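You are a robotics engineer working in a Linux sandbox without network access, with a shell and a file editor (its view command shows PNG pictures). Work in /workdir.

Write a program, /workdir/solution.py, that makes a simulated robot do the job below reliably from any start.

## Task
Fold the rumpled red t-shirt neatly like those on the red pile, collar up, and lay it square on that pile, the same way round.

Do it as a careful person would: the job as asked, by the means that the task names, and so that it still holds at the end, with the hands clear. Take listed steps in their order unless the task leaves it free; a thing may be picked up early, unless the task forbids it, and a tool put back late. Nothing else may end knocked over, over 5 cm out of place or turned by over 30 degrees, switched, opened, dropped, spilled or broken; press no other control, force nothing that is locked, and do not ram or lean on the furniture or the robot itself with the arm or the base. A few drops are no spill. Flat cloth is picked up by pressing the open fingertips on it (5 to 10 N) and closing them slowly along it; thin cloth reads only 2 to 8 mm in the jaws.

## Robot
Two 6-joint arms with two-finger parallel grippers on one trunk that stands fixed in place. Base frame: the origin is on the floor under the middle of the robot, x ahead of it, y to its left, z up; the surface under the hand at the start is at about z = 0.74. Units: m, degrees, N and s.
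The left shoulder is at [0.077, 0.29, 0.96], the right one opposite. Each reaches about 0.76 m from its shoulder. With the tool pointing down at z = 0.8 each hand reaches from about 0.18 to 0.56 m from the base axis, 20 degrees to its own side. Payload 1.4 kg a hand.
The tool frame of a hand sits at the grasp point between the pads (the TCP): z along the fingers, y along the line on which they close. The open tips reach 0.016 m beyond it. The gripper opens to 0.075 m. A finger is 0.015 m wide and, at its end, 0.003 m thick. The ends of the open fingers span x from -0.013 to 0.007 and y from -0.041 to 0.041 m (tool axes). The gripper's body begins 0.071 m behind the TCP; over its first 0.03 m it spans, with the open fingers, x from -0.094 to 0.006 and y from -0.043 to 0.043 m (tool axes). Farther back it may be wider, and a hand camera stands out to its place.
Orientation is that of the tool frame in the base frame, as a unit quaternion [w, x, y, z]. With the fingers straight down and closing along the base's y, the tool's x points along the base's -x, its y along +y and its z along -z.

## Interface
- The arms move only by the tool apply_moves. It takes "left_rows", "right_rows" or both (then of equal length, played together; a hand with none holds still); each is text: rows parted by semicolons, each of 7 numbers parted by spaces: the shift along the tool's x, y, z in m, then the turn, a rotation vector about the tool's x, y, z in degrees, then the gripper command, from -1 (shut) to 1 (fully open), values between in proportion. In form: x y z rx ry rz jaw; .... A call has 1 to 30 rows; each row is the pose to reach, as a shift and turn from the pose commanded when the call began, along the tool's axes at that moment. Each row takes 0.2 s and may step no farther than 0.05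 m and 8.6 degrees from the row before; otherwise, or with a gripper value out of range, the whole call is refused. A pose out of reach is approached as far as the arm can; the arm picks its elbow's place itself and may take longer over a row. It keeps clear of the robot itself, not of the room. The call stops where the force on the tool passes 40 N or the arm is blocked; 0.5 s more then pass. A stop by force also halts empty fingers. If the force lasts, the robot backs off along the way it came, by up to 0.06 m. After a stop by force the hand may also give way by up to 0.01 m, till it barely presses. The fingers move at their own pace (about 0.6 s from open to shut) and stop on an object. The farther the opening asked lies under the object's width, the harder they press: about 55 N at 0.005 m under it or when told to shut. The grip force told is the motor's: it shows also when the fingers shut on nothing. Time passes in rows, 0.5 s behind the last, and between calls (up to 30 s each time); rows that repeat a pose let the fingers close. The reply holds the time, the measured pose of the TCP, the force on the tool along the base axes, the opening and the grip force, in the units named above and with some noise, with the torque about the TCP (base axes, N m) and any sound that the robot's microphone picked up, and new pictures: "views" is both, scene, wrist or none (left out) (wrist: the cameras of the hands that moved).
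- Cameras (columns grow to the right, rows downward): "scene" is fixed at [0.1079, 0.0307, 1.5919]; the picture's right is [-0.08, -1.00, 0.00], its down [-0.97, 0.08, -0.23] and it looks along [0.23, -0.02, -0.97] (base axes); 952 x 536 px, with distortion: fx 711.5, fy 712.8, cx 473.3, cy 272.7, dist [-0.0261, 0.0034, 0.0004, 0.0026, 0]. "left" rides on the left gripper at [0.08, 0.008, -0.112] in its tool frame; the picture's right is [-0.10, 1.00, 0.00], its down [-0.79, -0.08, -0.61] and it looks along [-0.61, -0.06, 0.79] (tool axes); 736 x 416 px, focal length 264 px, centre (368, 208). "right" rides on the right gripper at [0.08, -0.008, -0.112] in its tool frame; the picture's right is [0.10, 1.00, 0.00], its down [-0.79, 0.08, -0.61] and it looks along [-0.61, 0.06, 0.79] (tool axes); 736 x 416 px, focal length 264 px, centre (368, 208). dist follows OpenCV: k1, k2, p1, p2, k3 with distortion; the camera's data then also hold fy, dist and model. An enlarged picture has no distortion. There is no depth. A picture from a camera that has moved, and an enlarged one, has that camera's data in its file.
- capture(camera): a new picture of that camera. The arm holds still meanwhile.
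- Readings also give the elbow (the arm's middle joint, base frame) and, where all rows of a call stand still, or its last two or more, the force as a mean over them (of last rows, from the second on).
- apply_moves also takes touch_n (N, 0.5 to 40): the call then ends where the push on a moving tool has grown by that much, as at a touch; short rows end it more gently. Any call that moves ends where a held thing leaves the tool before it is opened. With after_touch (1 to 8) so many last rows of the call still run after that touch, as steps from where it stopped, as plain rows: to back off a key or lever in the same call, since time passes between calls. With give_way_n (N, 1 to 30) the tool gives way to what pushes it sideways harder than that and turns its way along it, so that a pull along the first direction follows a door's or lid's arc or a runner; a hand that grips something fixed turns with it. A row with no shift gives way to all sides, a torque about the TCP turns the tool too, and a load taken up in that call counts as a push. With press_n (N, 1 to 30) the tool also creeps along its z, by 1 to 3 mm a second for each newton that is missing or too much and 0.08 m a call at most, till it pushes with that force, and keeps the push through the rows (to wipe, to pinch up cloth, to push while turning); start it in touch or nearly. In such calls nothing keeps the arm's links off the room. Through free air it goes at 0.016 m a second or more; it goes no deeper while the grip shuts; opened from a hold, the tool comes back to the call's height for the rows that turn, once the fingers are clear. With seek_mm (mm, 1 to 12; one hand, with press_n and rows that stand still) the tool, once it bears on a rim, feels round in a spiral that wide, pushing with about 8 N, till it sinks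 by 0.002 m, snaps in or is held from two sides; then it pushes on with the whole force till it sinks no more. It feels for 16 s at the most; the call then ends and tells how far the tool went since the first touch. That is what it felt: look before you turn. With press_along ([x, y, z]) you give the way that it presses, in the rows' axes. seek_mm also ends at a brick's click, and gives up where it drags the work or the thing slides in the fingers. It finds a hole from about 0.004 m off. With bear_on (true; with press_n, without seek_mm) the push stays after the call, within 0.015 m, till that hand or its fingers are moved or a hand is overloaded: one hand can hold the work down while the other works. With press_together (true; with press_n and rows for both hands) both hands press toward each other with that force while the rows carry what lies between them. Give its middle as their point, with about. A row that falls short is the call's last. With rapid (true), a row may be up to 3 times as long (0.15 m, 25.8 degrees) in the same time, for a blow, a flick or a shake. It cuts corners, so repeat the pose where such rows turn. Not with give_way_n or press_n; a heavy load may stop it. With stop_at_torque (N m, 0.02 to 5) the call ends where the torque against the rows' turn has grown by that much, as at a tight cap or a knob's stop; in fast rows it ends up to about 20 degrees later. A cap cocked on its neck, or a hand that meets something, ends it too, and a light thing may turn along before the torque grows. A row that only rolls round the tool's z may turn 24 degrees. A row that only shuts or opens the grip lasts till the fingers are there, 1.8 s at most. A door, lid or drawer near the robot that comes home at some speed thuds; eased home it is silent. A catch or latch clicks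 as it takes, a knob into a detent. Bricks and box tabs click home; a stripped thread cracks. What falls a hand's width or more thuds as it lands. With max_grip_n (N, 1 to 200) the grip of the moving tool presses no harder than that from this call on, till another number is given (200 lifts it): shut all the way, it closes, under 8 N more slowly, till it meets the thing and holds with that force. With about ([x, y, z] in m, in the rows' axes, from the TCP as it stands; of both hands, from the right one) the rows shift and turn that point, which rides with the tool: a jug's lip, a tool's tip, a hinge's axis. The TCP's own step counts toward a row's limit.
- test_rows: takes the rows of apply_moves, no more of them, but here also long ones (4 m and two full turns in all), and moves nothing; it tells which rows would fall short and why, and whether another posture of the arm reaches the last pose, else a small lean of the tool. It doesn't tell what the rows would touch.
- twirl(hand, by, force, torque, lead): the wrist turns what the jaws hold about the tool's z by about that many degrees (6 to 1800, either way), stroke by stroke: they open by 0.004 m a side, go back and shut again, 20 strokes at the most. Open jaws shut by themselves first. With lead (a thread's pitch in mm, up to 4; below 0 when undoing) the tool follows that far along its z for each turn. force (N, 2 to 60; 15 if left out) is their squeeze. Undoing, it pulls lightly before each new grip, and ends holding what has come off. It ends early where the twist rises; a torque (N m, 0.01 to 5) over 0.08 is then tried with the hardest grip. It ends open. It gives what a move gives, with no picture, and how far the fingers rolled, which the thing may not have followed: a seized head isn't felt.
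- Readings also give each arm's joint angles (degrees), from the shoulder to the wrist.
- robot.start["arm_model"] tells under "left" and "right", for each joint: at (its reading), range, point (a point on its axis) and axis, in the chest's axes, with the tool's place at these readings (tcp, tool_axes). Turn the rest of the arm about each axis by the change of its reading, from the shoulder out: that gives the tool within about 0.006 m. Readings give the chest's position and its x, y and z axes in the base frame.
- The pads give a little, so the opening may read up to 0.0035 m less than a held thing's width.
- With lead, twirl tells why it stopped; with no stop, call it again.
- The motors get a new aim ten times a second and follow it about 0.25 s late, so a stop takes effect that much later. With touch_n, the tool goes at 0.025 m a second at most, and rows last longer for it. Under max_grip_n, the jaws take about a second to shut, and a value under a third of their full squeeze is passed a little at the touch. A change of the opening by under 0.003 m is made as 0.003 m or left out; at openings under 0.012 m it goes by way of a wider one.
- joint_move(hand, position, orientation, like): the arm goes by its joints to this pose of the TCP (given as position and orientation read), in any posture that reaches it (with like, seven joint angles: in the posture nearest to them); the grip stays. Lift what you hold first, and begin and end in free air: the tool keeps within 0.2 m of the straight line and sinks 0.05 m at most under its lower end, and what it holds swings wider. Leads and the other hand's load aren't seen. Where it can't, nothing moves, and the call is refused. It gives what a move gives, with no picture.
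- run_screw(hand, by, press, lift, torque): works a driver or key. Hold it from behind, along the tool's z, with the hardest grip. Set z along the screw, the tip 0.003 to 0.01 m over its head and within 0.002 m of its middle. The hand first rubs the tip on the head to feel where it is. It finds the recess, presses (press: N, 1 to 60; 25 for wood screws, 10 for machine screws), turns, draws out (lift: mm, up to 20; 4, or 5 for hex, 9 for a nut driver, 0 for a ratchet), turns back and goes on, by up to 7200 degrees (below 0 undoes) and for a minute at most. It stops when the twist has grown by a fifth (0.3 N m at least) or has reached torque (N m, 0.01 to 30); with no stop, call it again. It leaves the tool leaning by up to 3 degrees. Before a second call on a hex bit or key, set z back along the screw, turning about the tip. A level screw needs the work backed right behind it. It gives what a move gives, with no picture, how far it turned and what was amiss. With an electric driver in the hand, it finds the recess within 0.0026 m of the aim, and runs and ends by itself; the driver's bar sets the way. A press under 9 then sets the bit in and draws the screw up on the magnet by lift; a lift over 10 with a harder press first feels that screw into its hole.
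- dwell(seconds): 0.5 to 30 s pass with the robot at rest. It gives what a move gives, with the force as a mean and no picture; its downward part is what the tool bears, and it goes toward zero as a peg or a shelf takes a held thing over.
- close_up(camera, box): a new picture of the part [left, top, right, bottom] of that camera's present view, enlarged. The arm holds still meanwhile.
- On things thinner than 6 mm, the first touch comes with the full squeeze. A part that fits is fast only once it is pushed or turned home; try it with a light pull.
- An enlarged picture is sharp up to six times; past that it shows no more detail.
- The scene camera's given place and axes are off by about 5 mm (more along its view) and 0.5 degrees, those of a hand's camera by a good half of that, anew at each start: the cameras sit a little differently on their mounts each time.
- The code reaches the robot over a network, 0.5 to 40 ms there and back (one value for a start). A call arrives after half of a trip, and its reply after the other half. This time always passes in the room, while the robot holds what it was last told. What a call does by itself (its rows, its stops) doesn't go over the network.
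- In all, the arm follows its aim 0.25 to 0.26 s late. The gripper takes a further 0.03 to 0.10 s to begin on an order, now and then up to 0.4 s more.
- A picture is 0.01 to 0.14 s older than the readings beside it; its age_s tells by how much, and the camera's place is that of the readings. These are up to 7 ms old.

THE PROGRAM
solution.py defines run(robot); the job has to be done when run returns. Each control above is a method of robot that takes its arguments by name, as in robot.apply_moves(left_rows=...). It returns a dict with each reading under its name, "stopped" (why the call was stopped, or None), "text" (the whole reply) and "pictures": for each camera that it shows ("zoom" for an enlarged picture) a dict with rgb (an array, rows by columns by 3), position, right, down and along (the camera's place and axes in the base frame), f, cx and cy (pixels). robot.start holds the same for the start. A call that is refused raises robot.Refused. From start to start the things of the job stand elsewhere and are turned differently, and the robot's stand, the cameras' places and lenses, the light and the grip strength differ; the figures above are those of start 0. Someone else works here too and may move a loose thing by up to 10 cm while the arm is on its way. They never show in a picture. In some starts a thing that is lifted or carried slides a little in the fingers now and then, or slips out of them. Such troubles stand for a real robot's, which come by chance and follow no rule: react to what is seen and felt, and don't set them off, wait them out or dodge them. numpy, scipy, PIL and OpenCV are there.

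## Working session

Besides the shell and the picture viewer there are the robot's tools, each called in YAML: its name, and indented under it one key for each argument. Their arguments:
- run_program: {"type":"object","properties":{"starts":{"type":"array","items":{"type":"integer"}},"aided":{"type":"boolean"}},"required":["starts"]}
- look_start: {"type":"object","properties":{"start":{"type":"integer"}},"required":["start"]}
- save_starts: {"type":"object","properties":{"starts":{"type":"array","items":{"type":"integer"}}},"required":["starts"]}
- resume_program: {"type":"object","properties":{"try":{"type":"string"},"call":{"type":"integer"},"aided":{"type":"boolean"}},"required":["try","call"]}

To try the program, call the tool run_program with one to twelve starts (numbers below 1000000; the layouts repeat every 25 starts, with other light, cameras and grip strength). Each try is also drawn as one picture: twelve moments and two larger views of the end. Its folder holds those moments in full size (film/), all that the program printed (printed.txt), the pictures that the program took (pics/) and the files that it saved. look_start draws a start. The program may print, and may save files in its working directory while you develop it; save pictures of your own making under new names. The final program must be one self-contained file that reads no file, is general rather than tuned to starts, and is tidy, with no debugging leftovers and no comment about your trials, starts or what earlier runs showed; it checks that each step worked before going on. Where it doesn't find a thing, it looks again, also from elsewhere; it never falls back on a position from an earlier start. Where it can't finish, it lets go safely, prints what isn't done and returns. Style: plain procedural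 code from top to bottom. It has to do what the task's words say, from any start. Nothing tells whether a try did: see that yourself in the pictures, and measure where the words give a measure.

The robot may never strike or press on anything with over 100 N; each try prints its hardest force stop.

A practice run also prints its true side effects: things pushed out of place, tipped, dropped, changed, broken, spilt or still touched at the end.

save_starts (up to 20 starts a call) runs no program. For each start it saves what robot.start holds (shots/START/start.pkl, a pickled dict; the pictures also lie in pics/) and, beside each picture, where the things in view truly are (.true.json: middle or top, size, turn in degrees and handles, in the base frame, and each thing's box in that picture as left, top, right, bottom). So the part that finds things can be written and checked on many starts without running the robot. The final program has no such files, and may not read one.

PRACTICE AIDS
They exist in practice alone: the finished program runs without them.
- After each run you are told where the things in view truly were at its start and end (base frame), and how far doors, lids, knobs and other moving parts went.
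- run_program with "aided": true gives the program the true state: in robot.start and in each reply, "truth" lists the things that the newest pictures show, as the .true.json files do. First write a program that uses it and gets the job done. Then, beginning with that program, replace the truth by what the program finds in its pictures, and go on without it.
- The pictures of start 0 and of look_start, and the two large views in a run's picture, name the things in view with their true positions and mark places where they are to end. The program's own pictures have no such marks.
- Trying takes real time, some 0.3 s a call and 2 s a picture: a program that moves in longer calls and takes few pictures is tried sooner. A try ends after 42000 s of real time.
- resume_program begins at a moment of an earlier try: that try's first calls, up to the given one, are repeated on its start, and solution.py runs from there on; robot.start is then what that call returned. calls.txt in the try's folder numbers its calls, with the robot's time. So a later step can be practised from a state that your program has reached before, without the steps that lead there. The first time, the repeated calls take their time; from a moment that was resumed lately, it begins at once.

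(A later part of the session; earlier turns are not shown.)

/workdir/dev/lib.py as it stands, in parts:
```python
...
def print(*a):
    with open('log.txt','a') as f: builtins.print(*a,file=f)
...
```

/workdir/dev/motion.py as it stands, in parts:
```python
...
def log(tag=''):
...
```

```bash
cd /workdir && cat src/f_plan*
```

```text
# ---------------------------------------------------------------- where to lay the shirt

def lack(room, scale=0.012):
    """A cost that is small where there is room to spare and grows fast where it is lacking."""
    return (1.5 * np.logaddexp(0, -room / scale)) ** 2


def reach_cost(hand, points, height=0.0, yaw=None):
    """How hard it is to get the fingertips to places. With a yaw, they are to pinch there."""
    radius = length(points - BASE[hand][:2])
    cost = lack(radius - 0.14 - 0.15 * height) + lack(points[..., 0] - 0.205)
    if yaw is None:
        return cost + lack(0.755 - np.hypot(radius, TABLE + height - BASE[hand][2])) + lack(from_wall(points) - 0.005)
    askew = np.abs(wrap(yaw - bearing(hand, points), 180))
    cost += np.min([(turn / 25) ** 2 + lack(0.535 + 0.125 * np.cos(np.radians(askew - turn)) - radius) for turn in (0, 15, 30, 45)], 0)
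    cost += lack(-inside(state["pile"], FOLDED_SIZE, points) - 0.035) + lack(inside(state["table"], TABLE_SIZE, points) - 0.015)
    return cost + lack(from_wall(points) - 0.07 - 0.05 * np.abs(np.sin(np.radians(yaw - state["table"][2]))))


def pair_cost(left, right, height=0.0, yaw=None):
    """The same for both hands. Each has to stay on its own side of the other's arm, or low under its elbow."""
    cost, crossed = 0, True
    for hand, own, other in (("left", left, right), ("right", right, left)):
        along, between = unit(own - BASE[hand][:2]), other - own
        aside = SIDE[hand] * (along[..., 1] * between[..., 0] - along[..., 0] * between[..., 1])
        beyond = (along * between).sum(-1)
        beside = lack(np.hypot(aside, np.maximum(beyond, 0)) - np.minimum(0.15, 0.7 * length(between)))
        under = np.where((beyond < -0.3) & (height < 0.17), 3 + lack(aside + 0.06), np.inf)
        cost = cost + reach_cost(hand, own, height, yaw) + np.minimum(beside, under)
        crossed = crossed & (aside < 0) & (beside < under)
    return cost + 100 * crossed


def frame_between(points):
    """The frame midway between the hands' places that has the left one to its left."""
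    return np.r_[(points["left"][:2] + points["right"][:2]) / 2, wrap(heading(points["left"] - points["right"]) - 90)]


def berth():
    """Where the pile has to lie for the left hand to reach its far edge: where it is, or farther to the left."""
    pile, shifts = state["pile"], np.arange(0, 0.26, 0.01)
    corners = out_of(pile, np.c_[np.full(len(shifts), ONTO_PILE[0][0]), shifts + 0.05])
    radii = length(corners - BASE["left"][:2])
    return np.r_[out_of(pile, [0, shifts[np.argmin(np.abs(radii - 0.74))] * (radii[0] > 0.783)]), pile[2]]


def plan(points, lay, side, next_grips, upper="left"):
    """Where to end a lay begun at the places, so that the shirt lies free, in view and in reach for a next grip, and the cost."""
    start, held = frame_between(points), length((points["left"] - points["right"])[:2])
    frames = np.mgrid[0.21:0.74:0.015, -0.36:0.5:0.02, -97.5:98:7.5].reshape(3, -1).T
    frames = frames[inside(state["table"], TABLE_SIZE, frames[:, :2]) > 0]
    ahead, aside = side * way(frames[:, 2]), way(frames[:, 2] + 90)
    turn = np.abs(wrap(frames[:, 2] - start[2]))
    cost = (turn / 90) ** 2 + lack(100 - turn, 8)
    for toward, height, _ in (lay["path"][0], max(lay["path"][1:]), lay["path"][-1]):
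        middle = frames[:, :2] + toward * ahead
        spans = (held, min(held + 0.1, lay["span"])) if lay is BY_RIM else [lay["span"]]
        cost += np.max([pair_cost(middle + span / 2 * aside, middle - span / 2 * aside, height) for span in spans], 0)
    frames, ahead, aside, cost = (values[cost < cost.min() + 25] for values in (frames, ahead, aside, cost))
    places = [frames[:, :2] + toward * ahead + left * aside for toward, left in lay["covers"]]
    middle = np.mean(places, 0)
    cost += (length(middle - state["table"][:2]) / 0.25) ** 2
    pile = state["pile"]
    if lay is TO_AND_FRO:
        pile = berth()
        collar = frames[:, 2] + 90 * SIDE[upper]
        askew, roll = np.abs(wrap(collar - pile[2])), np.abs(wrap(collar - 90 - bearing("right", middle)))
        cost += (askew / 40) ** 2 + lack(80 - askew, 8) + np.minimum(((roll - 108) / 12) ** 2, 3)
        cost += lack(0.56 - length(middle + 0.12 * way(collar - 90) - BASE["right"][:2]))
    for place in places:
        on_pile = np.maximum(*inside(pile, FOLDED_SIZE, np.array([place, (place + middle) / 2])))
        cost += np.minimum(lack(-on_pile - 0.015), 5 + 250 * np.maximum(on_pile, 0) if lay in (BY_CORNERS, BY_CUFFS, BY_RIM) else 60)
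        cost += lack(from_wall(place) - 0.01)
        cost += 0.3 * lack(inside(state["table"], TABLE_SIZE, place)) + 0.03 * lack(value_at(state["in view"], place), 0.03)
    choices = []
    for grips in next_grips:
        left, right = (frames[:, :2] + toward * ahead + left * aside for toward, left in grips[:2])
        choices.append(1.5 * pair_cost(left, right, 0, frames[:, 2] + side * grips[2]))
    cost += np.min(choices, 0) if choices else 0
    dbg("plan", start, "->", frames[cost.argmin()], "side", side, "cost", cost.min().round(1))  # dbg
    return frames[cost.argmin()], cost.min()


def assign(pairs, yaw=None):
    """Of pairs of places, the easiest to pinch, shared out among the hands, and its cost."""
    choices = [dict(zip(HANDS, pair[::order])) for pair in pairs for order in (1, -1)]
    costs = [pair_cost(c["left"], c["right"], 0, frame_between(c)[2] if yaw is None else yaw) for c in choices]
    return choices[int(np.argmin(costs))], min(costs)


# ---------------------------------------------------------------- taking the shirt up and laying it down

def grip_stance(points, yaw, opening, later, give=20, inward=(0, 0), floor=0):
    """Pinching poses at the places, each hand that way round which also suits the later (frame, height, span)s, and their cost."""
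    middle = np.mean(list(points.values()), 0)
    leans = {hand: lean * unit(middle - points[hand]) for hand, lean in zip(points, inward)}
    found = []
    for flips in np.ndindex(*[2] * len(points)):
        yaws = {hand: yaw + 180 * flip for hand, flip in zip(points, flips)}
        goals, strain = stance({h: pose_at(points[h], floor, yaws[h], opening, leans[h]) for h in points}, level=True, give=give)
        cost = strain
        for frame, height, span in later if strain < 80 else ():
            twists = {hand: yaws[hand] - frame_between(points)[2] for hand in HANDS}
            cost += 0.5 * min(stance(side_by_side(frame, height, span, twists), give=give)[1], 60)
        found.append((cost + 100 * (strain >= 80), strain, goals))
    cost, strain, goals = min(found, key=lambda f: f[0])
    dbg("stance", {h: g[3:6].round() for h, g in goals.items()}, [(round(float(f[0])), round(float(f[1]))) for f in found])  # dbg
    return goals if strain < 55 else None, cost


def aim(chart, points, goals):
    """Hovers over the goals and corrects their places and tilts by the hands' own pictures. Fails if the shirt has been moved."""
    hovers = {hand: pose_at(points[hand], 0.06, goal[3], goal[6]) for hand, goal in goals.items()}
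    if len(hovers) == 2:
        across = points["left"] - points["right"]
        for hand in HANDS:
            hovers[hand][:2] += SIDE[hand] * max(0.11 - length(across) / 2, 0) * unit(across)
    if not travel(stance(hovers)[0]):
        return False
    offsets = {}
    for hand in goals:
        picture = take_picture(hand)
        error, fit = register(hand, picture, chart)
        keep("aim", hand=hand, picture=picture, chart=chart, point=points[hand])  # dbg
        dbg("register", hand, "offset", -error[:3], np.degrees(error[3:]).round(1), "fit", round(fit, 2))  # dbg
        if fit > 0.55 and length(error[:2] + state["offset"]) < 0.05:
            offsets[hand] = -error[:2]
            yaw = goals[hand][3]
            goals[hand][4:6] -= np.clip(0.8 * np.degrees(error[3:5]) @ way(yaw), -4, 4) * way(yaw + 90)
    state["misfits"] = 0 if offsets else state["misfits"] + 1
    if offsets:
        state["offset"] = state["offset"] + np.clip(np.mean(list(offsets.values()), 0) - state["offset"], -state["doubt"], state["doubt"])
        state["doubt"] = max(0.7 * state["doubt"], 0.006)
    for hand, goal in goals.items():
        state["bias"][hand][:2] = np.clip(offsets.get(hand, state["offset"]) - state["offset"], -0.015, 0.015)
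        goal[:2] = points[hand] + state["offset"] + state["bias"][hand][:2] - 0.00015 * goal[4:6]
    return state["misfits"] != 1


def gather(goals, middle, needs):
    """Pinches till each hand holds the thickness of cloth that it needs.

    After a miss, a hand tries nearer to the cloth's middle. Hands that are in each other's way try farther apart.
    """
    hands = list(goals)
    move(raised(goals, 0.05))
    for tries_left in (2, 1, 0):
        heights = pinch(goals, 16 if max(needs.values()) > TWO_LAYERS else 10)
        if not heights:
            for hand, goal in goals.items():
                goal[:2] += 0.007 * SIDE[hand] * unit((state["left"] - state["right"])[:2])
            continue
        for hand, height in heights.items():
            state["bias"][hand][2] = np.clip(1.4 * (height - 0.004), -0.01, 0.014) if height < 0.025 else 0
        move(raised(goals, 0.025, 0))
        goals = {h: goals[h] for h in goals if not holds(h) or state["reply"][h + "_width"] < needs[h]}
        if not goals or not tries_left:
            break
        for hand, goal in goals.items():
            goal[:2] += 0.007 * (not holds(hand)) * unit(middle - goal[:2])
            goal[6] = min(goal[6] + 0.01, 0.06)
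        move(raised(goals, 0.012, 0), raised(goals, 0.018, 0.03), raised(goals, 0.026))
    return all(map(holds, hands))


def grasp(shirt, points, goals, **needs):
    """Takes the shirt at the places, and tells whether the hands hold it."""
    if goals is None or not (aim(shirt["chart"], points, goals) or any(map(holds, HANDS))):
        return False
    return gather(goals, shirt["points"].mean(0), {hand: needs.get(hand, EMPTY_JAWS) for hand in goals})


def side_by_side(frame, height, span, twists, rise=0.0):
    """Wished poses for hands that hold cloth on either side of a frame, the left one higher by the rise.

    Each hand makes up for its own bias, as it was seen and felt at its last pinch.
    """
    wishes = {}
    for hand, side in SIDE.items():
        wishes[hand] = pose_at(out_of(frame, [0, side * span / 2]), height + side * rise / 2, frame[2] + twists[hand])
        wishes[hand][:3] += state["bias"][hand]
    return wishes


def hold():
    """The frame between the hands, their distance and their yaws in that frame."""
    points = {hand: state[hand][:2] - state["offset"] - state["bias"][hand][:2] for hand in HANDS}
    frame = frame_between(points)
    return frame, length(points["left"] - points["right"]), {hand: state[hand][3] - frame[2] for hand in HANDS}


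def along(path, end, side, span, twists):
    """The legs of a move along a lay's path."""
    return stances(side_by_side(ahead_of(end, side * toward), height, span, twists, rise) for toward, height, rise in path)


def hang_and_lay(lay, end, side):
    """Lifts the shirt till it hangs taut between the hands, and draws it onto the table along the lay's path."""
    start, span, twists = hold()
    toward, height, rise = lay["path"][0]
    top = ahead_of(end, side * toward)
    span = max(span, 0.335) if lay is BY_CORNERS else span + 0.01 * (lay is TO_AND_FRO)
    halfway = start + np.r_[(top - start)[:2], wrap(top[2] - start[2])] / 2
    wishes = [side_by_side(halfway, 0.58 * height, span, twists), side_by_side(top, height, span, twists, rise)]
    if move(*stances(wishes)) and all(map(holds, HANDS)):
        span = tauten(min(lay["span"], span + 0.1) if lay is BY_RIM else lay["span"] + 0.01 * (lay is not BY_CORNERS))
    legs = along(lay["path"], end, side, span, twists)
    legs[:0] = legs[:1] * 3
    for skipped in (0, 4, -2, -1):
        if not any(map(holds, HANDS)) or move(*legs[skipped:]) or state["left"][2] < TABLE + 0.06:
            break


def relay(shirt, points, yaw, opening, lay, side, end, **needs):
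    """Takes the shirt up at two places and lays it down anew. Tells whether the hands could get to them."""
    later = [(ahead_of(end, side * toward), height, lay["span"]) for toward, height, _ in (lay["path"][0], lay["path"][-1])]
    goals = grip_stance(points, yaw, opening, later)[0]
    if goals is None:
        return False
    if lay is TO_AND_FRO:
        # Fingers that lean across the fold line clamp the cloth behind their tips.
        points = {hand: points[hand] + 0.0005 * (goals[hand][4:6] @ way(yaw + 90)) * way(yaw + 90) for hand in HANDS}
    if grasp(shirt, points, goals, **needs):
        hang_and_lay(lay, end, side)
    let_go()
    return True


def trailing_side(points, shirt):
    """On which side of the line between the hands most of the shirt lies: 1 beyond it, -1 before it."""
    return 1 if into(frame_between(points), shirt["points"].mean(0))[0] > 0 else -1
```

```bash
cd /workdir && cat src/g_steps*
```

```text
# ---------------------------------------------------------------- opening the shirt

def cuff_of(shirt, sleeve):
    """Where to pinch a sleeve: a little within its outermost corner."""
    corner = sleeve[np.argmax(length(sleeve - shirt["points"].mean(0)))]
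    return corner + 0.033 * unit(unit(sleeve.mean(0) - corner) + unit(shirt["points"].mean(0) - corner))


def rim_of(shirt, angle):
    """Where to pinch the shirt's outermost part in a direction."""
    corner = shirt["points"][np.argmax(shirt["points"] @ way(angle))]
    return corner + 0.021 * unit(shirt["points"][length(shirt["points"] - corner) < 0.05].mean(0) - corner)


def open_heap(shirt):
    """Draws aside the cloth that covers a peeping cuff, takes that cuff as well, and spreads the shirt by the two."""
    if area(shirt["mask"]) > 0.05 or not shirt["pale"] or len(shirt["pale"][0]) > 900 or len(state["steps"]) > 1:
        return False
    park()
    peeping = shirt["pale"][0].mean(0)
    outward = heading(peeping - shirt["points"].mean(0))
    cover = rim_of(shirt, outward + 42)
    ends = cover + 0.19 * way(outward + np.arange(100, 161, 10))
    end = ends[np.argmin(reach_cost("right", ends, 0.1) + lack(ends[:, 0] - 0.25) + np.arange(len(ends)) * 0.15)]
    dbg("OPEN HEAP", outward, cover, end, inside(state["table"], TABLE_SIZE, end))  # dbg
    if inside(state["table"], TABLE_SIZE, end) < -0.02:
        return False
    if grasp(shirt, {"right": cover}, grip_stance({"right": cover}, outward + 67, 0.03, ())[0]):
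        yaw = state["right"][3]
        move(raised(present(["right"]), 0.058), stance({"right": pose_at(end, 0.103, yaw - 40)})[0])
        chart = chart_beside_pile(take_picture("scene"))
        found = patches((chart >= PALE) & (length(GRID - peeping) < 0.25), 0.008)
        shirt = describe(chart, found[0]) if found else None
        keep("look", chart=chart, mask=found[0] if found else None)  # dbg
        if holds("right") and shirt and shirt["pale"]:
            cuff = cuff_of(shirt, shirt["pale"][0])
            if grasp(shirt, {"left": cuff}, grip_stance({"left": cuff}, outward + 12, 0.03, ())[0]):
                hang_and_lay(BY_CORNERS, plan(present(), BY_CORNERS, 1, [((0, 0.18), (0.3, -0.01), 55)])[0], 1)
    let_go()
    return True


def spread_by_cuffs(shirt):
    """Hangs the shirt by its cuffs, or by a shoulder whose sleeve is hidden, and lays it down with its front up."""
    frame = shirt["frame"]
    if frame is None:
        return False
    sleeves = [[part for part in shirt["pale"] if 400 < len(part) < 4000
                and length(into(frame, part.mean(0)) - [0.07, 0.17 * side]) < 0.1] for side in (1, -1)]
    if not all(sleeves) and shirt["neck"] is None or not any(sleeves) and state["steps"][-1:] != [lay_on_pile]:
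        return False
    cuffs = [cuff_of(shirt, parts[0]) if parts else rim_of(shirt, frame[2] + turn) for parts, turn in zip(sleeves, (55, -55))]
    points, cost = assign([cuffs])
    dbg("CUFFS", points, cost, list(map(len, sleeves)))  # dbg
    if cost > 45 or length(cuffs[0] - cuffs[1]) < 0.14:
        return False
    side, lay = -1 if points["left"] is cuffs[0] else 1, BY_CUFFS if all(sleeves) else BY_RIM
    for hand, point in points.items():
        point -= max(length(point + state["offset"] - BASE[hand][:2]) - 0.645, 0) * way(bearing(hand, point))
    start = frame_between(points)
    end = plan(points, lay, side, [((0.27, 0.14), (0.27, -0.14), 0)])[0]
    return relay(shirt, points, start[2] - 0.4 * np.clip(start[2], -60, 60), 0.035 if any(sleeves) else 0.018, lay, side, end)


def smooth_by_hem(shirt):
    """Hangs the shirt by the corners of its hem, which lays it down flat."""
    if shirt["frame"] is None:
        return False
    frame, places = straightened(shirt, np.arange(-0.17, -0.02, 0.02))
    widths = np.ptp(sections_in_view(shirt, frame, np.arange(-0.18, -0.05, 0.02))[1], axis=1)
    if widths.min() < 0.255 or widths.max() > 0.35:
        return False
    corners = []
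    for side in (1, -1):
        at = section(places, 1, side * 0.12)[0] + 0.021
        corners.append(out_of(frame, [at, side * (max(side * section(places, 0, at)) - 0.014)]))
    points, cost = assign([corners])
    dbg("HEM", points, cost)  # dbg
    if cost > 30 or length(corners[0] - corners[1]) < 0.21:
        return False
    side = trailing_side(points, shirt)
    lines = [((0.37, k * 0.08), (0, k * 0.085))[::side] + (0,) for k in (1, -1)]
    return relay(shirt, points, frame[2], 0.045, BY_HEM, side, plan(points, BY_HEM, side, lines)[0],
                 left=HEM_LAYERS, right=HEM_LAYERS)


def shake_out(shirt):
    """Hangs a shirt of no known shape by two places of its rim, and turns it over if it lies open with its back up.

    What trails farthest after a lay is a corner. Hung by corner after corner, the shirt falls open.
    """
    rim = [rim_of(shirt, angle) for angle in range(0, 360, 15)]
    last, corner = state["shaken"] if state["steps"][-1:] == [shake_out] else (None, None)
    back_up = area(shirt["mask"]) > 0.095 and sum(map(len, shirt["pale"])) > 0.8 * len(shirt["points"])
    choices = []
    for i, j in zip(*np.triu_indices(len(rim), 1)):
        points, cost = assign([(rim[i], rim[j])])
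        cost -= 80 * min(length(rim[i] - rim[j]), 0.27)
        cost -= 60 * abs(into(frame_between(points), shirt["points"].mean(0))[0]) * (3 if back_up else 1)
        old, new = sorted(HANDS, key=lambda hand: 0 if last is None else into(last, points[hand])[0])
        if last is not None:
            cost += 30 * min(length(points[old] - corner), 0.15) * (not back_up) - 90 * into(last, points[new])[0]
        choices.append((cost, points, new))
    for _, points, new in sorted(choices, key=lambda choice: choice[0])[:40:8]:
        dbg("SHAKE", points, new, back_up, area(shirt["mask"]))  # dbg
        start, side = frame_between(points), trailing_side(points, shirt) * (-1 if back_up else 1)
        end = plan(points, BY_RIM, side, [((0, k * 0.17), (0.3, 0))[::k] + (k * 60,) for k in (1, -1)])[0]
        state["shaken"] = end + [0, 0, 90 - 90 * side], out_of(end, [0, SIDE[new] * 0.17])
        if relay(shirt, points, start[2], 0.03, BY_RIM, side, end):
            return True
    return False


def draw_near(shirt):
    """Drags the shirt with one hand to where both hands can reach it."""
    places = GRID[::10, ::10].reshape(-1, 2)
    cost = sum(reach_cost(hand, places - [0.08, 0]) + (length(places - BASE[hand][:2]) / 0.3) ** 2 for hand in HANDS)
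    cost += lack(inside(state["table"], TABLE_SIZE, places) - 0.12) + lack(-inside(state["pile"], FOLDED_SIZE, places) - 0.14)
    end = places[cost.argmin()]
    choices = [(hand, rim_of(shirt, angle)) for hand in HANDS for angle in range(0, 360, 30)]
    for hand, point in sorted(choices, key=lambda c: reach_cost(*c, 0, bearing(*c)) + 30 * length(c[1] - end)):
        goals = grip_stance({hand: point}, bearing(hand, point), 0.04, ())[0]
        if goals is None:
            continue
        dbg("DRAW", hand, point, end)  # dbg
        if grasp(shirt, {hand: point}, goals):
            yaw = state[hand][3] + bearing(hand, end) - bearing(hand, point)
            move(*stances({hand: pose_at(at, height, yaw)} for at, height in ((point, 0.07), ((point + end) / 2, 0.15), (end, 0.04))))
        let_go()
        return True
    return False


# ---------------------------------------------------------------- folding it

def fold_line(places, neck, side):
    """Where to pinch shoulder and hem on one side of the shirt, if that side lies open all along."""
    rims = np.array([max(side * section(places, 0, at)) - side * neck[1] for at in (0.13, -0.03, -0.09, -0.15, -0.195)])
    shoulder, hem = neck[1] + side * (SIDE_FOLD + np.array([0, rims[-1] - HALF_BODY + 0.002]))
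    line = np.array([(section(places, 1, shoulder)[1] - 0.019, shoulder), (section(places, 1, hem)[0] + 0.022, hem)])
    dbg("line?", side, rims, line.ravel())  # dbg
    straight = np.ptp(rims[1:]) < 0.022 and abs(rims[1:].mean() - HALF_BODY) < 0.025
    return line if straight and rims[0] > 0.12 and line[0, 0] - line[1, 0] > 0.34 else None


def fold_sides(shirt):
    """Hangs a shirt that lies at its full length from one fold line and lays it to and fro, which turns both sides under."""
    if shirt["neck"] is None:
        return False
    frame, places = straightened(shirt, np.arange(-0.19, -0.02, 0.02))
    neck = into(frame, shirt["neck"])
    dbg("flat?", neck, np.array([np.ptp(section(places, 0, at)) for at in (-0.2, -0.14, -0.08, -0.03)]))  # dbg
    if neck[0] < 0.14 or abs(neck[1]) > 0.05 or any(abs(into(frame, part.mean(0))[1]) < 0.06 for part in shirt["pale"] if len(part) > 600):
        return False
    lines = [line for line in (fold_line(places, neck, side) for side in (1, -1)) if line is not None]
    if len(lines) < 2 and state["steps"][-1:] != [smooth_by_hem]:
        return False
    choices = []
    for line in lines:
        for upper, lower in (HANDS, HANDS[::-1]):
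            points = dict(zip((upper, lower), out_of(frame, line)))
            cost = pair_cost(points["left"], points["right"], 0, frame[2])
            if cost > 35:
                continue
            side = trailing_side(points, shirt)
            grips = [((0.03, 0), (0.13, 0))[::side * SIDE[upper]] + (0,)]
            end, trouble = plan(points, TO_AND_FRO, side, grips, upper)
            choices.append((cost + trouble, points, side, end, {lower: TWO_LAYERS}))
            dbg("SIDES", frame, points, cost, trouble)  # dbg
    choices.sort(key=lambda choice: choice[0])
    return any(relay(shirt, points, frame[2], 0.038, TO_AND_FRO, side, end, **needs) for _, points, side, end, needs in choices)


def as_strip(shirt):
    """The frame in the middle of the last fold, and the width there, if the shirt lies as a strip with its neck in the middle."""
    if shirt["neck"] is None:
        return None
    frame, places = straightened(shirt, np.arange(-0.2, 0.13, 0.02))
    widths = np.ptp(sections_in_view(shirt, frame, np.arange(-0.21, 0.1, 0.03))[1], axis=1)
    ends, neck = section(places, 1, 0), into(frame, shirt["neck"])
    dbg("strip?", frame, shirt["frame"], "widths", widths, "ends", ends, "neck", neck, [len(p) for p in shirt["pale"]])  # dbg
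    if np.abs(widths - STRIP_WIDTH).max() > 0.035 or abs(neck[1]) > 0.022 or ends[0] > -0.225:
        return None
    across = section(places, 0, LAST_FOLD)
    return np.r_[out_of(frame, [LAST_FOLD, across.mean()]), frame[2]], np.ptp(across)


# ---------------------------------------------------------------- laying it on the pile

def slide_pile(goal):
    """Pushes the pile sideways to the goal, with both fingertips against its lowest shirt."""
    pile = np.r_[state["pile"][:2], goal[2]]
    shift = into(pile, goal[:2])[1]
    if abs(shift) < 0.025:
        return True
    side = np.sign(shift)
    edge = -side * (FOLDED_SIZE[1] / 2 + 0.006) - 0.007
    push = pile[2] + 90 * side
    poses = [{"right": np.r_[out_of(pile, [0.008, edge + at]) + state["offset"], TABLE + height, wrap(push + 180), (28 if side < 0 else 8) * way(push), 0.075]}
             for at, height in ((-0.035 * side, 0.09), (-0.03 * side, 0.015), (shift, 0.015), (shift - 0.04 * side, 0.03))]
    dbg("SLIDE", pile, shift)  # dbg
    travel(poses[0])
    del state["pile"]
    move(poses[1], dict(poses[2], step=0.015), poses[2])
    went = into(pile, measured("right")[:2] - state["offset"])[1] - edge
    state["pile"] = np.r_[out_of(pile, [0, side * max(side * went, 0)]), pile[2]]
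    park(poses[3:])
    follow_pile(take_picture("scene"))
    dbg("slid", state["pile"], into(goal, state["pile"][:2]))  # dbg
    return abs(into(goal, state["pile"][:2])[1]) < 0.04


def within_reach(frame, height, span):
    """The frame, drawn back by up to 0.04 m till both hands reach."""
    for back in np.arange(0, 0.041, 0.004):
        wishes = side_by_side(ahead_of(frame, -back), height, span, dict.fromkeys(HANDS, 0))
        if all(length(wishes[hand][:3] - BASE[hand]) < 0.776 for hand in HANDS):
            break
    return ahead_of(frame, -back)


def over_pile(target, span):
    """The (frame, height, span)s of the lay onto the pile, whose frame as the hands reckon is the target."""
    pile = target - np.r_[state["offset"], 0]
    return [(within_reach(ahead_of(pile, ahead), height, span), height, span) for ahead, height in ONTO_PILE]


def front_marks(chart, frame):
    """How far ahead the neck lies in a frame about the chest, and how far aside the neck and the tip of the sails."""
    necks = patches((chart == PALE) & (length(GRID - out_of(frame, [0.08, 0])) < 0.075), 0.0003)
    if not necks or (chart[grown(necks[0], 2)] == UNSEEN).any():
        return None
    neck = into(frame, GRID[necks[0]]).mean(0)
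    white = into(frame, GRID[(chart == OTHER) & (length(GRID - out_of(frame, neck - [0.078, 0])) < 0.045)])
    tip = white[white[:, 0] > white[:, 0].max() - 0.015].mean(0) if len(white) > 10 else neck
    return np.array([neck[0], (neck[1] + tip[1]) / 2])


def across_strip(fold, width):
    """The places and poses for pinching the strip on its last fold, so that the jaws catch the turned-under sides too.

    These sides hang straight when they are held near their middles, so the hands go as far in as there is room for
    them. They keep farther apart if the strip has to be turned far, since their fingers then twist the cloth.
    """
    choices = []
    for inset in np.arange(0.03, 0.054 - 0.00013 * abs(wrap(fold[2] - state["pile"][2])), 0.005):
        span = width - 2 * inset
        points = {hand: out_of(fold, [0, SIDE[hand] * span / 2]) for hand in HANDS}
        goals, cost = grip_stance(points, fold[2] + 90, 0.075, over_pile(berth(), span)[::4], 6, (30, 10))
        choices.append((cost + 1000 * (goals is None) - 2000 * inset, points, goals))
    dbg("insets", [round(c[0]) for c in choices])  # dbg
    return min(choices, key=lambda choice: choice[0])[1:]


def carrying(path, twists, leans):
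    """The legs of a move through (frame, height, span)s on which the hands keep their yaws and leans toward the cloth."""
    all_wishes = [side_by_side(frame, height, span, twists) for frame, height, span in path]
    for wishes, (frame, _, _) in zip(all_wishes, path):
        for hand in HANDS:
            wishes[hand][4:6] = out_of(np.r_[0, 0, frame[2]], leans[hand])
    return stances(all_wishes, 6)


def carry_to_pile(shirt, points, goals, target):
    """Lifts the strip across its middle, so that it hangs doubled, and lays it on the pile, collar first."""
    dbg("ONTO PILE", frame_between(points), target)  # dbg
    wanted = [0.071, into(frame_between(points), (shirt["neck"] + shirt["frame"][:2]) / 2)[1] - 0.003]
    if not grasp(shirt, points, goals, left=THREE_LAYERS, right=THREE_LAYERS):
        return False
    start, _, twists = hold()
    span = length(between(*map(measured, HANDS))[:2]) + 0.001 + 0.00012 * abs(target[2] - start[2])
    leans = {hand: into(np.r_[0, 0, start[2]], state[hand][4:6]) + [20, 0] for hand in HANDS}
    lift = [(start, 0.03, span), (start, 0.25, span), ((start + ahead_of(target, ONTO_PILE[0][0])) / 2, 0.28, span)]
    legs = carrying(lift + over_pile(target, span), twists, leans)
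    if not (move(*legs[1:4]) and all(map(holds, HANDS))):
        if any(map(holds, HANDS)):
            move(*legs[2::-1])
        return False
    legs = legs[3:]
    for tries_left in (2, 1, 0):
        move(*legs)
        marks = front_marks(chart_of(take_picture("scene"), PILE_HEIGHT + 0.022), state["pile"])
        keep("laid", scene=state["last"], pile=state["pile"])  # dbg
        dbg("marks", marks, "wanted", wanted)  # dbg
        if marks is None or np.abs(marks - wanted).max() < 0.012 or not tries_left or not all(map(holds, HANDS)):
            break
        move(*legs[::-1])
        target = np.r_[out_of(target, np.clip(0.8 * (wanted - marks), -0.03, 0.03)), target[2]]
        legs = carrying(over_pile(target, span), twists, leans)
    return True


def outline_on_pile(picture, frame, height):
    """What a picture shows around the pile, and the mask of the cloth there."""
    chart = chart_of(picture, height)
    found = patches((chart >= PALE) & (inside(frame, FOLDED_SIZE, GRID) > -0.06), 0.01)
    return chart, found[0] if found else inside(frame, FOLDED_SIZE, GRID) > -0.1


def judge(before, after):
    """Compares pictures of the pile without and with the shirt, taken from the same place.

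    Gives the worst miss of size, place or shape as a share of what is allowed, and where the fold lies on the pile.
    """
    boat = find_print(*outline_on_pile(before, state["pile"], PILE_HEIGHT))[0]
    frame = state["pile"] if boat is None else ahead_of(boat, HULL_TO_MIDDLE)
    bare = into(frame, GRID[outline_on_pile(before, frame, PILE_HEIGHT - 0.008)[1]])
    bare = bare[np.abs(bare[:, 1]) < min(bare[:, 1].max() + 0.01, 0.001 - bare[:, 1].min())]
    middle, scale = (bare.min(0) + bare.max(0)) / 2, np.clip(FOLDED_SIZE / np.ptp(bare, axis=0), 0.9, 1.1)
    chart, mask = outline_on_pile(after, frame, PILE_HEIGHT + 0.016)
    grid = (into(frame, GRID) - middle) * scale
    places, hull = grid[mask], grid[mask & (chart == BLUE)]
    low, high = np.transpose([np.percentile(places[:, 0], [0.5, 99.5]), np.percentile(places[:, 1], [0.1, 99.9])])
    fold = np.array([low[0], section(places, 0, low[0] + 0.04).mean()])
    light = from_above(after, cv2.blur(after["rgb"][..., 1], (3, 3)), PILE_HEIGHT + 0.016)
    neckline = grid[(light > 1.4 * value_at(light, GRID - 0.007 * way(frame[2])) + 5) & (length(grid - [0.09, 0]) < 0.055)]
    if len(neckline) < 20 or len(hull) < 60:
        return np.inf, fold
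    neck = np.median(neckline[neckline[:, 0] < np.percentile(neckline[:, 0], 2) + 0.012], 0)
    sides = np.median([section(places, 0, at) for at in np.arange(-0.08, 0.08, 0.01)], 0)
    sticks_out = max(sides[0] - low[1], high[1] - sides[1])
    misses = np.abs(np.r_[high - low - FOLDED_SIZE, low + FOLDED_SIZE / 2, high - FOLDED_SIZE / 2,
                          neck - (low + high) / 2 - [0.073, 0], 0.9 * (np.median(hull, 0) + [0.075, 0])])
    dbg("JUDGE size", (high - low) * 1000, "low", low * 1000, "high", high * 1000, "out", round(sticks_out * 1000), "neck", neck * 1000, "hull", np.median(hull, 0) * 1000, "miss", round(misses.max() * 1000), scale * 100)  # dbg
    return max(misses.max() / MOST_MISS, sticks_out / MOST_STICKING_OUT), fold


def lay_on_pile(shirt):
    """Brings the pile within reach and a shirt that lies as a strip onto it, and notes how neatly it lies there."""
    strip = as_strip(shirt)
    points, goals = across_strip(*strip) if strip else (None, None)
    if goals is None:
        return False
    state["extra"] = {"strip zoom": zoom(shirt["points"]), "fold": strip[0]}  # dbg
    slide_pile(berth())
    post = {"right": overlook("right", state["pile"], FOLDED_SIZE + 0.06)}
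    travel(post)
    before = take_picture("right")
    target = np.r_[(feel_for_pile() + state["pile"][:2] + state["offset"] / 2) / 2, state["pile"][2] - 1]
    state["covered"] = carry_to_pile(shirt, points, goals, target)
    let_go()
    if state["covered"]:
        state["extra"]["zoom"] = zoom(out_of(state["pile"], [(a, b) for a in (-0.14, 0.14) for b in (-0.13, 0.13)]))  # dbg
        travel(post)
        state["miss"], fold = judge(before, take_picture("right"))
        keep("final", before=before, after=state["last"], **state.pop("extra"))  # dbg
        state["fold"] = np.r_[out_of(target, np.clip(fold, [-0.12, -0.03], [-0.1, 0.03])), target[2]]
    return True


def take_off_pile():
    """Takes the folded shirt by its fold and lays it on the table again."""
    fold = state["fold"] - np.r_[state["offset"], 0]
    points = {hand: out_of(fold, [0.028, SIDE[hand] * 0.055]) for hand in HANDS}
    dbg("TAKE OFF", fold)  # dbg
    end = plan(points, BY_FOLD, 1, [((0.2, 0.06), (0.2, -0.06), 90)])[0]
    goals = grip_stance(points, fold[2] + 90, 0.05, [(end, 0.02, 0.11)], inward=(30, 10), floor=PILE_HEIGHT)[0]
    if goals and travel(stance(raised(goals, 0.06))[0]) and gather(goals, out_of(fold, [0.2, 0]), dict.fromkeys(HANDS, TWO_LAYERS)):
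        hang_and_lay(BY_FOLD, end, 1)
        state["covered"] = False
    let_go()
    return not state["covered"]


# ---------------------------------------------------------------- the whole job

def fold_and_stack():
    """Takes the most advanced step that the shirt is ready for, till it lies neatly on the pile. Gives what is left undone, or None."""
    for rounds_left in range(MOST_ROUNDS, 0, -1):
        shirt = look() or look()
        if time.time() - T0 > 6300: return "time"  # dbg
        if shirt is None:
            return "the shirt was not found on the table"
        steps = [step for step in (lay_on_pile, fold_sides, smooth_by_hem, spread_by_cuffs, open_heap) if state["steps"][-3:].count(step) < 2]
        taken = next((step for step in steps + [shake_out, draw_near] if step(shirt)), None)
        if state["misfits"] != 1 or taken is None:
            state["steps"].append(taken)
        if state["steps"][-2:] == [None, None]:
            return "the shirt lies out of the hands' reach"
        if not state["covered"]:
            continue
        if V("redo") and state["steps"].count(lay_on_pile) == 1: state["miss"] = 9  # dbg
        if V("once"): return "once"  # dbg
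        if state["miss"] <= 1:
            return None
        if time.time() - T0 > 5000: return "time"  # dbg
        if rounds_left < 10 or not (take_off_pile() or take_off_pile()):
            return "the shirt is on the pile, but does not lie neatly"
    return "the shirt is not folded and lies on the table"


def run(robot):
    state.clear()
    state.update({"robot": robot, "reply": robot.start, "offset": np.zeros(2), "bias": {hand: np.zeros(3) for hand in HANDS},
                  "doubt": 0.015, "misfits": 0, "mounts": {}, "first red": {}, "covered": False, "steps": []})
    for hand in HANDS:
        state[hand] = measured(hand)
        picture, axes = robot.start["pictures"][hand], tool_axes(state[hand])[0]
        state["mounts"][hand] = (picture["position"] - state[hand][:3]) @ axes, camera_axes(picture) @ axes, picture["f"]
    if not survey():
        print("Not done: the pile of folded shirts was not found.")
        return
    home = state["pile"]
    slides = length(berth() - home) > 0
    undone = fold_and_stack()
    if slides and not (slide_pile(home) or slide_pile(home)):
        print("Not done: the pile is not back in its place.")
    park()
    print(f"Not done: {undone}." if undone else "Done: the shirt lies folded on the pile.")
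def zoom(points):  # dbg
    c, r, _ = project(state["scene"], np.c_[points, np.full(len(points), 0.77)])  # dbg
    box = [int(max(c.min() - 10, 0)), int(max(r.min() - 10, 0)), int(min(c.max() + 10, 951)), int(min(r.max() + 10, 535))]  # dbg
    if box[2] - box[0] > 60 and box[3] - box[1] > 60: return dict(state["robot"].close_up(camera="scene", box=box)["pictures"]["zoom"])  # dbg
```

```bash
cd /workdir && ls runs | tail -8 && cat dev/f && cat dev/ed.py && for r in 057_start4119 057_start4109; do echo == $r; awk '/SIDES/{f=1} /strip\?/{if(f)exit} f' runs/$r/log.txt | cut -c1-330; done
```

```text
055_start3014
056_start3014
057_start4109
057_start4114
057_start4119
057_start4122
057_start4134
057_start4147
#!/bin/bash
sed -E 's/array//g; s/ +/ /g; s/([^0-9])0\./\1./g; s/\[ /[/g; s/ \]/]/g; s/([0-9])\.([] ,])/\1\2/g; s/, / /g' | cut -c1-${1:-250}
def sub(f,*pairs):
    import glob
    f=glob.glob(f'/workdir/src/{f}_*.py')[0]; s=open(f).read()
    for a,b in zip(pairs[::2],pairs[1::2]):
        assert s.count(a)==1,(f,s.count(a),a); s=s.replace(a,b)
    open(f,'w').write(s)
def fn(name,text):
    "replace function"
    import glob,re
    for f in glob.glob('/workdir/src/?_*.py'):
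        s=open(f).read(); m=re.search(rf'^def {name}\(.*?(?=\n+^\S|\n*\Z)',s,re.S|re.M)
        if m:
            open(f,'w').write(s[:m.start()]+text.strip('\n')+s[m.end():] if text else s[:m.start()]+s[m.end():].lstrip('\n')); return
    raise KeyError(name)
== 057_start4119
[965|98.6] SIDES [ 0.451  0.289 -9.564] {'left': array([0.6 , 0.19]), 'right': array([0.221, 0.247])} 3.7691695811212336 28.539828514284476
[965|98.6] stance {'left': array([-10.,  25.,  -4.]), 'right': array([125., -23.,  33.])} [(24, 22), (10, 7), (208, 108), (194, 94)]
[965|98.6] !! arms -0.006
[969|103.5]     |l [0.598 0.198 0.798] [ -8.  30. -10.] e=[-1. -0. -2.] F=[7.9, -1.2, -2.1] w=0.0384 |r [0.221 0.271 0.803] [129. -20.  40.] e=[-1.  1.  3.] F=[-2.3, -3.1, 1.9] w=0.0371 
[970|103.5] register left offset [-0.003  0.009 -0.002] [-0.1  0.2  0.7] fit 0.62
[971|103.5] register right offset [-0.005  0.012  0.003] [-1.3 -1.8 -0.4] fit 0.97
[971|103.5] !! arms -0.01
[972|104.6]     |l [0.593 0.198 0.79 ] [-10.  25.  -4.] e=[-0. -2. -0.] F=[-10.4, 2.9, 0.8] w=0.0384 |r [0.222 0.268 0.79 ] [126. -23.  32.] e=[ 1. -0.  0.] F=[6.8, 13.2, -2.6] w=0.0371 
[987|106.0]     |l [0.594 0.201 0.744] [-10.  25.  -4.] e=[1. 1. 2.] F=[-4.7, 1.2, 6.5] w=0.0384 |r [0.22  0.278 0.756] [126. -25.  34.] e=[-1. 10. 14.] F=[-1.7, -4.2, 9.4] w=0.0367 
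[1012|107.1]     |l [0.594 0.2   0.745] [-10.  25.  -4.] e=[ 4. -0.  2.] F=[3.1, -1.6, 1.9] w=0.0037 |r [0.223 0.282 0.757] [127. -25.  36.] e=[ 1. 15. 14.] F=[-2.4, -4.1, 5.8] w=0.0027 
[1035|107.8]     |l [0.592 0.202 0.763] [-10.  25.  -4.] e=[-1.  2. -2.] F=[-4.1, 0.1, -1.4] w=0.0031 |r [0.222 0.27  0.764] [126. -24.  32.] e=[ 0.  1. -1.] F=[-1.2, -1.3, -2.1] w=0.0027 
[1036|107.8] !! arms 0.003
[1081|109.5]     |r [0.221 0.269 0.765] [125. -24.  32.] e=[ 0.  1. -1.] F=[3.0, 5.8, -0.6] w=0.0476 
[1111|110.8]     |r [0.221 0.279 0.757] [127. -25.  35.] e=[-0. 11. 15.] F=[0.4, -1.5, 11.0] w=0.0476 
[1130|111.9]     |r [0.224 0.283 0.757] [127. -24.  36.] e=[ 1. 16. 14.] F=[-3.7, -7.1, 7.6] w=0.0034 
[1142|112.6]     |r [0.221 0.271 0.765] [126. -24.  33.] e=[-0.  3. -0.] F=[6.5, 11.4, -2.4] w=0.0034 
[1142|112.6] !! arms -0.022
[1159|113.6]     |l [0.6   0.201 0.819] [ -3.  26. -12.] e=[0. 0. 0.] F=[9.4, -1.9, -1.5] w=0.0031 |r [0.225 0.246 0.81 ] [129. -17.  31.] e=[0. 0. 0.] F=[5.3, 6.8, 0.0] w=0.0034 ['right hand out of reach, approached as far as the arm can: row 2 (row 2: the arm would meet the other arm; short by 0.017 m and 3.0 degrees)']
[1159|113.6] !! arms -0.014
[1256|120.2]     |l [0.598 0.335 0.86 ] [20. 30. -9.] e=[-3. -4.  1.] F=[-1.8, -0.7, 1.9] w=0.0031 |r [0.231 0.245 0.877] [159. -18.  35.] e=[4. 4. 5.] F=[-2.9, -5.3, -0.5] w=0.0034 
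[1285|122.0]     |l [0.631 0.215 0.762] [18. 30. -0.] e=[-2. -5.  3.] F=[-1.6, 0.1, 1.1] w=0.0031 |r [0.264 0.128 0.772] [152.  -9.  11.] e=[6. 6. 0.] F=[4.1, 7.4, -2.3] w=0.0034 
[1305|126.7]     |l [0.2   0.556 0.955] [18.  1. -0.] e=[-0. -4. -5.] F=[2.3, 3.1, 1.6] w=0.034 |r [ 0.144 -0.584  0.956] [-4. -0.  0.] e=[ 4. -4. -4.] F=[-1.8, 2.0, -1.1] w=0.0343 
== 057_start4109
[927|98.6] SIDES [ 0.436  0.287 -6.105] {'left': array([0.586, 0.191]), 'right': array([0.209, 0.228])} 4.155910029763235 27.069745465554337
[927|98.6] stance {'left': array([-6., 20., -2.]), 'right': array([-36., -20.,  15.])} [(5, 3), (8, 4), (66, 61), (76, 69)]
[927|98.6] !! arms -0.012
[931|103.4]     |l [0.588 0.176 0.802] [ -5.  20. -10.] e=[-0. -1.  2.] F=[-1.5, 0.5, 1.0] w=0.039 |r [0.21  0.22  0.802] [-34.   0.  20.] e=[-2.  0.  2.] F=[-0.5, -2.4, 1.4] w=0.0376 
[932|103.4] register left offset [ 0.001 -0.014 -0.   ] [-0.7 -1.2 -0.3] fit 0.99
[933|103.4] register right offset [ 0.004 -0.015  0.   ] [-0.  -0.1  0.4] fit 0.9
[933|103.4] !! arms -0.004
[934|104.7]     |l [0.585 0.177 0.792] [-6. 20. -2.] e=[ 1. -0.  2.] F=[-2.7, 1.0, -0.6] w=0.039 |r [0.217 0.217 0.79 ] [-36. -20.  15.] e=[ 0. -0.  0.] F=[-3.3, -5.8, 1.0] w=0.0376 
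[968|106.5]     |l [0.585 0.177 0.744] [-6. 20. -2.] e=[ 1. -0.  2.] F=[-5.0, 2.0, 1.2] w=0.038 |r [0.216 0.217 0.747] [-36. -21.  15.] e=[-1.  0.  5.] F=[-1.8, -4.1, 4.0] w=0.0376 
[987|107.5]     |l [0.584 0.177 0.741] [-6. 20. -2.] e=[ 0. -1.  1.] F=[8.1, -1.7, -1.9] w=0.038 
[1002|108.2]     |l [0.585 0.177 0.739] [-6. 20. -2.] e=[ 1. -0.  4.] F=[-1.4, 0.9, 2.7] w=0.038 
[1021|108.9]     |l [0.586 0.177 0.739] [-6. 20. -2.] e=[ 2. -0.  5.] F=[2.5, -0.4, 6.3] w=0.038 
[1057|110.1]     |l [0.588 0.176 0.739] [-6. 21. -2.] e=[ 6. -1.  4.] F=[4.0, -1.9, 2.7] w=0.0036 |r [0.214 0.219 0.747] [-36. -21.  15.] e=[-1.  1.  4.] F=[-6.0, -8.5, 3.3] w=0.0028 
[1082|110.8]     |l [0.582 0.178 0.764] [-6. 20. -2.] e=[-1.  0. -1.] F=[-7.3, 2.3, -1.3] w=0.0036 |r [0.216 0.218 0.765] [-36. -21.  15.] e=[-0.  1. -0.] F=[6.5, 9.8, -3.7] w=0.0028 
[1142|113.5]     |l [0.64  0.166 1.063] [ 30.  49. -20.] e=[-3. -1. -5.] F=[-0.6, -0.1, -1.4] w=0.0036 |r [0.279 0.067 1.078] [-19.  20.  20.] e=[ 2. -0. -0.] F=[-0.4, -1.7, -2.1] w=0.0026 
[1156|114.2]     |l [0.648 0.167 1.064] [ 30.  49. -20.] e=[-5. -2. -4.] F=[-9.9, 0.4, -4.6] w=0.0036 |r [0.272 0.065 1.08 ] [-18.  21.  20.] e=[5. 1. 1.] F=[5.0, 4.6, 4.3] w=0.0026 
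[1222|119.7]     |l [0.636 0.196 0.75 ] [17. 29.  0.] e=[-4. -1. -1.] F=[-13.4, 2.4, 2.9] w=0.0034 |r [0.267 0.097 0.762] [-15.   0.   1.] e=[2. 2. 0.] F=[5.4, 8.3, -2.8] w=0.0024 
[1240|124.0]     |l [0.199 0.558 0.961] [17.  0. -0.] e=[-1. -2.  1.] F=[2.8, 3.8, 0.8] w=0.0344 |r [ 0.139 -0.583  0.96 ] [-15.  -0.  -0.] e=[-1. -3.  0.] F=[-1.5, 3.9, -2.6] w=0.0336 
```

```bash
cd /workdir && cat > /tmp/ph.py <<'E'
import re,glob,numpy as np
np.set_printoptions(precision=1,suppress=True,linewidth=200)
rx=re.compile(r"\|([lr]) \[([^\]]*)\] \[([^\]]*)\] e=\[([^\]]*)\] F=\[([^\]]*)\] w=([\d.]+)")
f=lambda s:np.array([float(x) for x in s.replace(',',' ').split()])
rows=[]
for p in sorted(glob.glob('runs/04[5-9]_*/log.txt')+glob.glob('runs/050_*/log.txt')+glob.glob('runs/057_*/log.txt')):
    last={};step=''
    for l in open(p):
        m=re.search(r"\] (SIDES|HEM|CUFFS|OPEN|SHAKE|DRAW|ONTO|TAKE|SLIDE)",l)
        if m: step=m.group(1)
        for h,pos,ang,e,F,w in rx.findall(l):
            cur=(f(pos),f(ang),f(e),f(F),float(w))
            if h in last and last[h][4]>0.016 and cur[4]<0.012 and last[h][0][2]<0.772 and cur[0][2]<0.772:
                q=last[h]; yaw=np.radians(q[1][0]); lean=q[1][1]*np.cos(yaw)+q[1][2]*np.sin(yaw)
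                rows.append((p[5:18],step,h,lean,(q[0][2]-0.74)*1000,q[2][2],q[2][0]*np.cos(yaw)+q[2][1]*np.sin(yaw),cur[4]*1000,np.hypot(q[0][0]-0.06,q[0][1]-(0.3 if h=='l' else -0.3))))
            last[h]=cur
print(len(rows))
import collections
for h in 'lr':
  for lo in range(-40,50,10):
    R=np.array([r[3:] for r in rows if r[2]==h and lo<=r[3]<lo+10 and r[1] in('SIDES','HEM','CUFFS')])
    if len(R): print(h,lo,len(R),'height',np.percentile(R[:,1],[10,50,90]),'ez',np.percentile(R[:,2],[10,50,90]),'slide',np.percentile(R[:,3],[10,50,90]),'w',np.percentile(R[:,4],[10,50,90]))
print()
for r in rows:
    if r[1]=='SIDES' and (abs(r[3])>24 and r[2]=='r'): print(r[0],r[2],np.array(r[3:8]),round(r[8],2))
E
python3 /tmp/ph.py
```

```text
636
l -30 8 height [0.7 8.  9.9] ez [5.4 6.  7.9] slide [-7.5 -5.6 -4. ] w [2.6 3.  4.1]
l -20 29 height [0.  3.  6.2] ez [2. 4. 5.] slide [-4.  -2.2 -1. ] w [2.2 3.1 3.8]
l -10 38 height [0. 1. 4.] ez [2. 3. 4.] slide [-2.  -1.   0.1] w [2.  2.7 3.5]
l 0 59 height [-1.  1.  4.] ez [2. 3. 4.] slide [-1.3 -0.4  0.9] w [2.  2.9 4. ]
l 10 12 height [0.1 2.  3.9] ez [3.1 4.  4.9] slide [-0.5  0.7  1. ] w [2.  3.  5.8]
l 20 10 height [-1.1  4.5  7.1] ez [2.9 4.5 5.1] slide [-0.   0.8  2.1] w [2.5 3.5 5.7]
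l 30 12 height [0.1 2.  9. ] ez [4. 5. 7.] slide [0.7 2.7 4.1] w [2.7 3.2 4.6]
l 40 17 height [ 5.2 10.  11.4] ez [5.6 8.  9.4] slide [2.7 5.9 7.9] w [2.4 3.2 4.1]
r -40 7 height [ 9.6 11.  21.4] ez [ 7.6  9.  19.4] slide [-9.2 -3.4 -1.8] w [2.1 3.  3.3]
r -30 8 height [ 6.7 10.5 20. ] ez [ 5.7  8.5 18. ] slide [-9.2 -4.4 -0.4] w [2.8 3.  4.1]
r -20 15 height [ 3.   5.  16.6] ez [ 3.   5.  14.6] slide [-6.  -1.   0.1] w [2.2 3.1 4.5]
r -10 33 height [0.  3.  6.6] ez [3. 4. 5.] slide [-1.8 -0.9  0.3] w [2.6 3.1 3.8]
r 0 25 height [-0.6  2.   9.4] ez [2.4 3.  7.4] slide [-1.3 -0.7  0.1] w [1.9 3.  3.5]
r 10 8 height [0.  4.5 6.9] ez [4.  4.  5.6] slide [-1.3 -1.  -0.5] w [2.5 2.8 3. ]
r 20 12 height [ 1.   6.5 12. ] ez [ 3.  5. 10.] slide [-1.3  0.9  2.2] w [2.4 2.8 4.4]
r 30 25 height [-0.6  7.  11.6] ez [4.4 6.  9.6] slide [1.  3.9 7.2] w [1.9 3.1 5.6]
r 40 58 height [-3.   7.5 20. ] ez [ 5.  7. 18.] slide [ 2.8  5.3 14.4] w [1.8 2.6 3.7]

045_start1000 r [36.4  8.   6.   4.6  0. ] 0.61
045_start1000 r [36.4  8.   6.   4.4  2.7] 0.6
045_start1000 r [36.4  9.   7.   5.9  3.8] 0.61
045_start911/ r [41.4 11.   9.   6.3  2.3] 0.64
045_start911/ r [41.4 11.   9.   6.3  3.2] 0.64
045_start913/ r [40.2  5.   5.   2.8  2.3] 0.61
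045_start913/ r [40.2  5.   5.   2.9  4.1] 0.61
046_start1100 r [41.  9.  7.  4.  0.] 0.61
046_start1100 r [41.  10.   8.   6.9  2. ] 0.61
046_start1100 r [41.  11.   9.   5.9  3. ] 0.61
046_start1122 r [40.9 -4.   6.   4.2  1.8] 0.63
046_start1122 r [40.9 -3.   6.   2.9  3.5] 0.63
046_start1213 r [40.   4.   4.   3.   2.4] 0.61
046_start1213 r [41.   5.   5.   4.   3.8] 0.61
048_start1309 r [40.5  6.   4.   3.8  2. ] 0.64
048_start1322 r [46.2 -4.   9.   7.3  2.5] 0.68
048_start1715 r [30.   6.   4.   2.   2.9] 0.58
049_start2013 r [41.   3.   5.   3.2  3.4] 0.64
049_start2013 r [40.8  2.   6.   3.9  3.6] 0.63
049_start2014 r [47.8 17.  15.  10.9  1.9] 0.67
049_start2014 r [49.5 21.  19.  14.2  3.1] 0.68
049_start2014 r [42.7 18.  16.   9.2  2.8] 0.65
049_start2020 r [42.2 16.  14.   9.9  2. ] 0.63
049_start2022 r [45.2 -3.   5.   3.7  1.7] 0.67
049_start2022 r [45.5 -3.   3.   2.2  3.7] 0.66
050_start3009 r [46.   7.   7.   4.8  1.7] 0.66
050_start3014 r [52.7 22.  20.  16.4  2.7] 0.68
050_start3014 r [48.7 20.  18.  16.1  1.9] 0.68
050_start3014 r [48.7 21.  19.  15.1  3. ] 0.68
050_start3019 r [25.2 12.  10.   2.1  2.2] 0.56
050_start3019 r [26.3 12.  10.   3.1  3. ] 0.56
050_start3022 r [45.2 -2.   6.   3.5  1.7] 0.67
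050_start3022 r [45.3 -3.   5.   2.9  1.5] 0.66
057_start4109 r [-25.8   7.    5.   -0.8   2.8] 0.54
057_start4114 r [-34.2  22.   20.   -9.    3. ] 0.57
057_start4119 r [42.2 16.  14.   8.7  2.7] 0.6
057_start4119 r [43.  17.  15.   8.8  3.4] 0.6
057_start4122 r [-38.2  11.    9.   -2.    2.2] 0.57
057_start4122 r [-38.9  11.    9.   -2.6   3.2] 0.58
057_start4134 r [-37.9   9.    7.   -1.4   2.9] 0.61
057_start4147 r [-38.1  10.    8.   -3.4   1.9] 0.58
057_start4147 r [-38.9  11.    9.   -4.1   3.5] 0.58
057_start4147 r [40.4  0.   5.   3.8  1.9] 0.62
```

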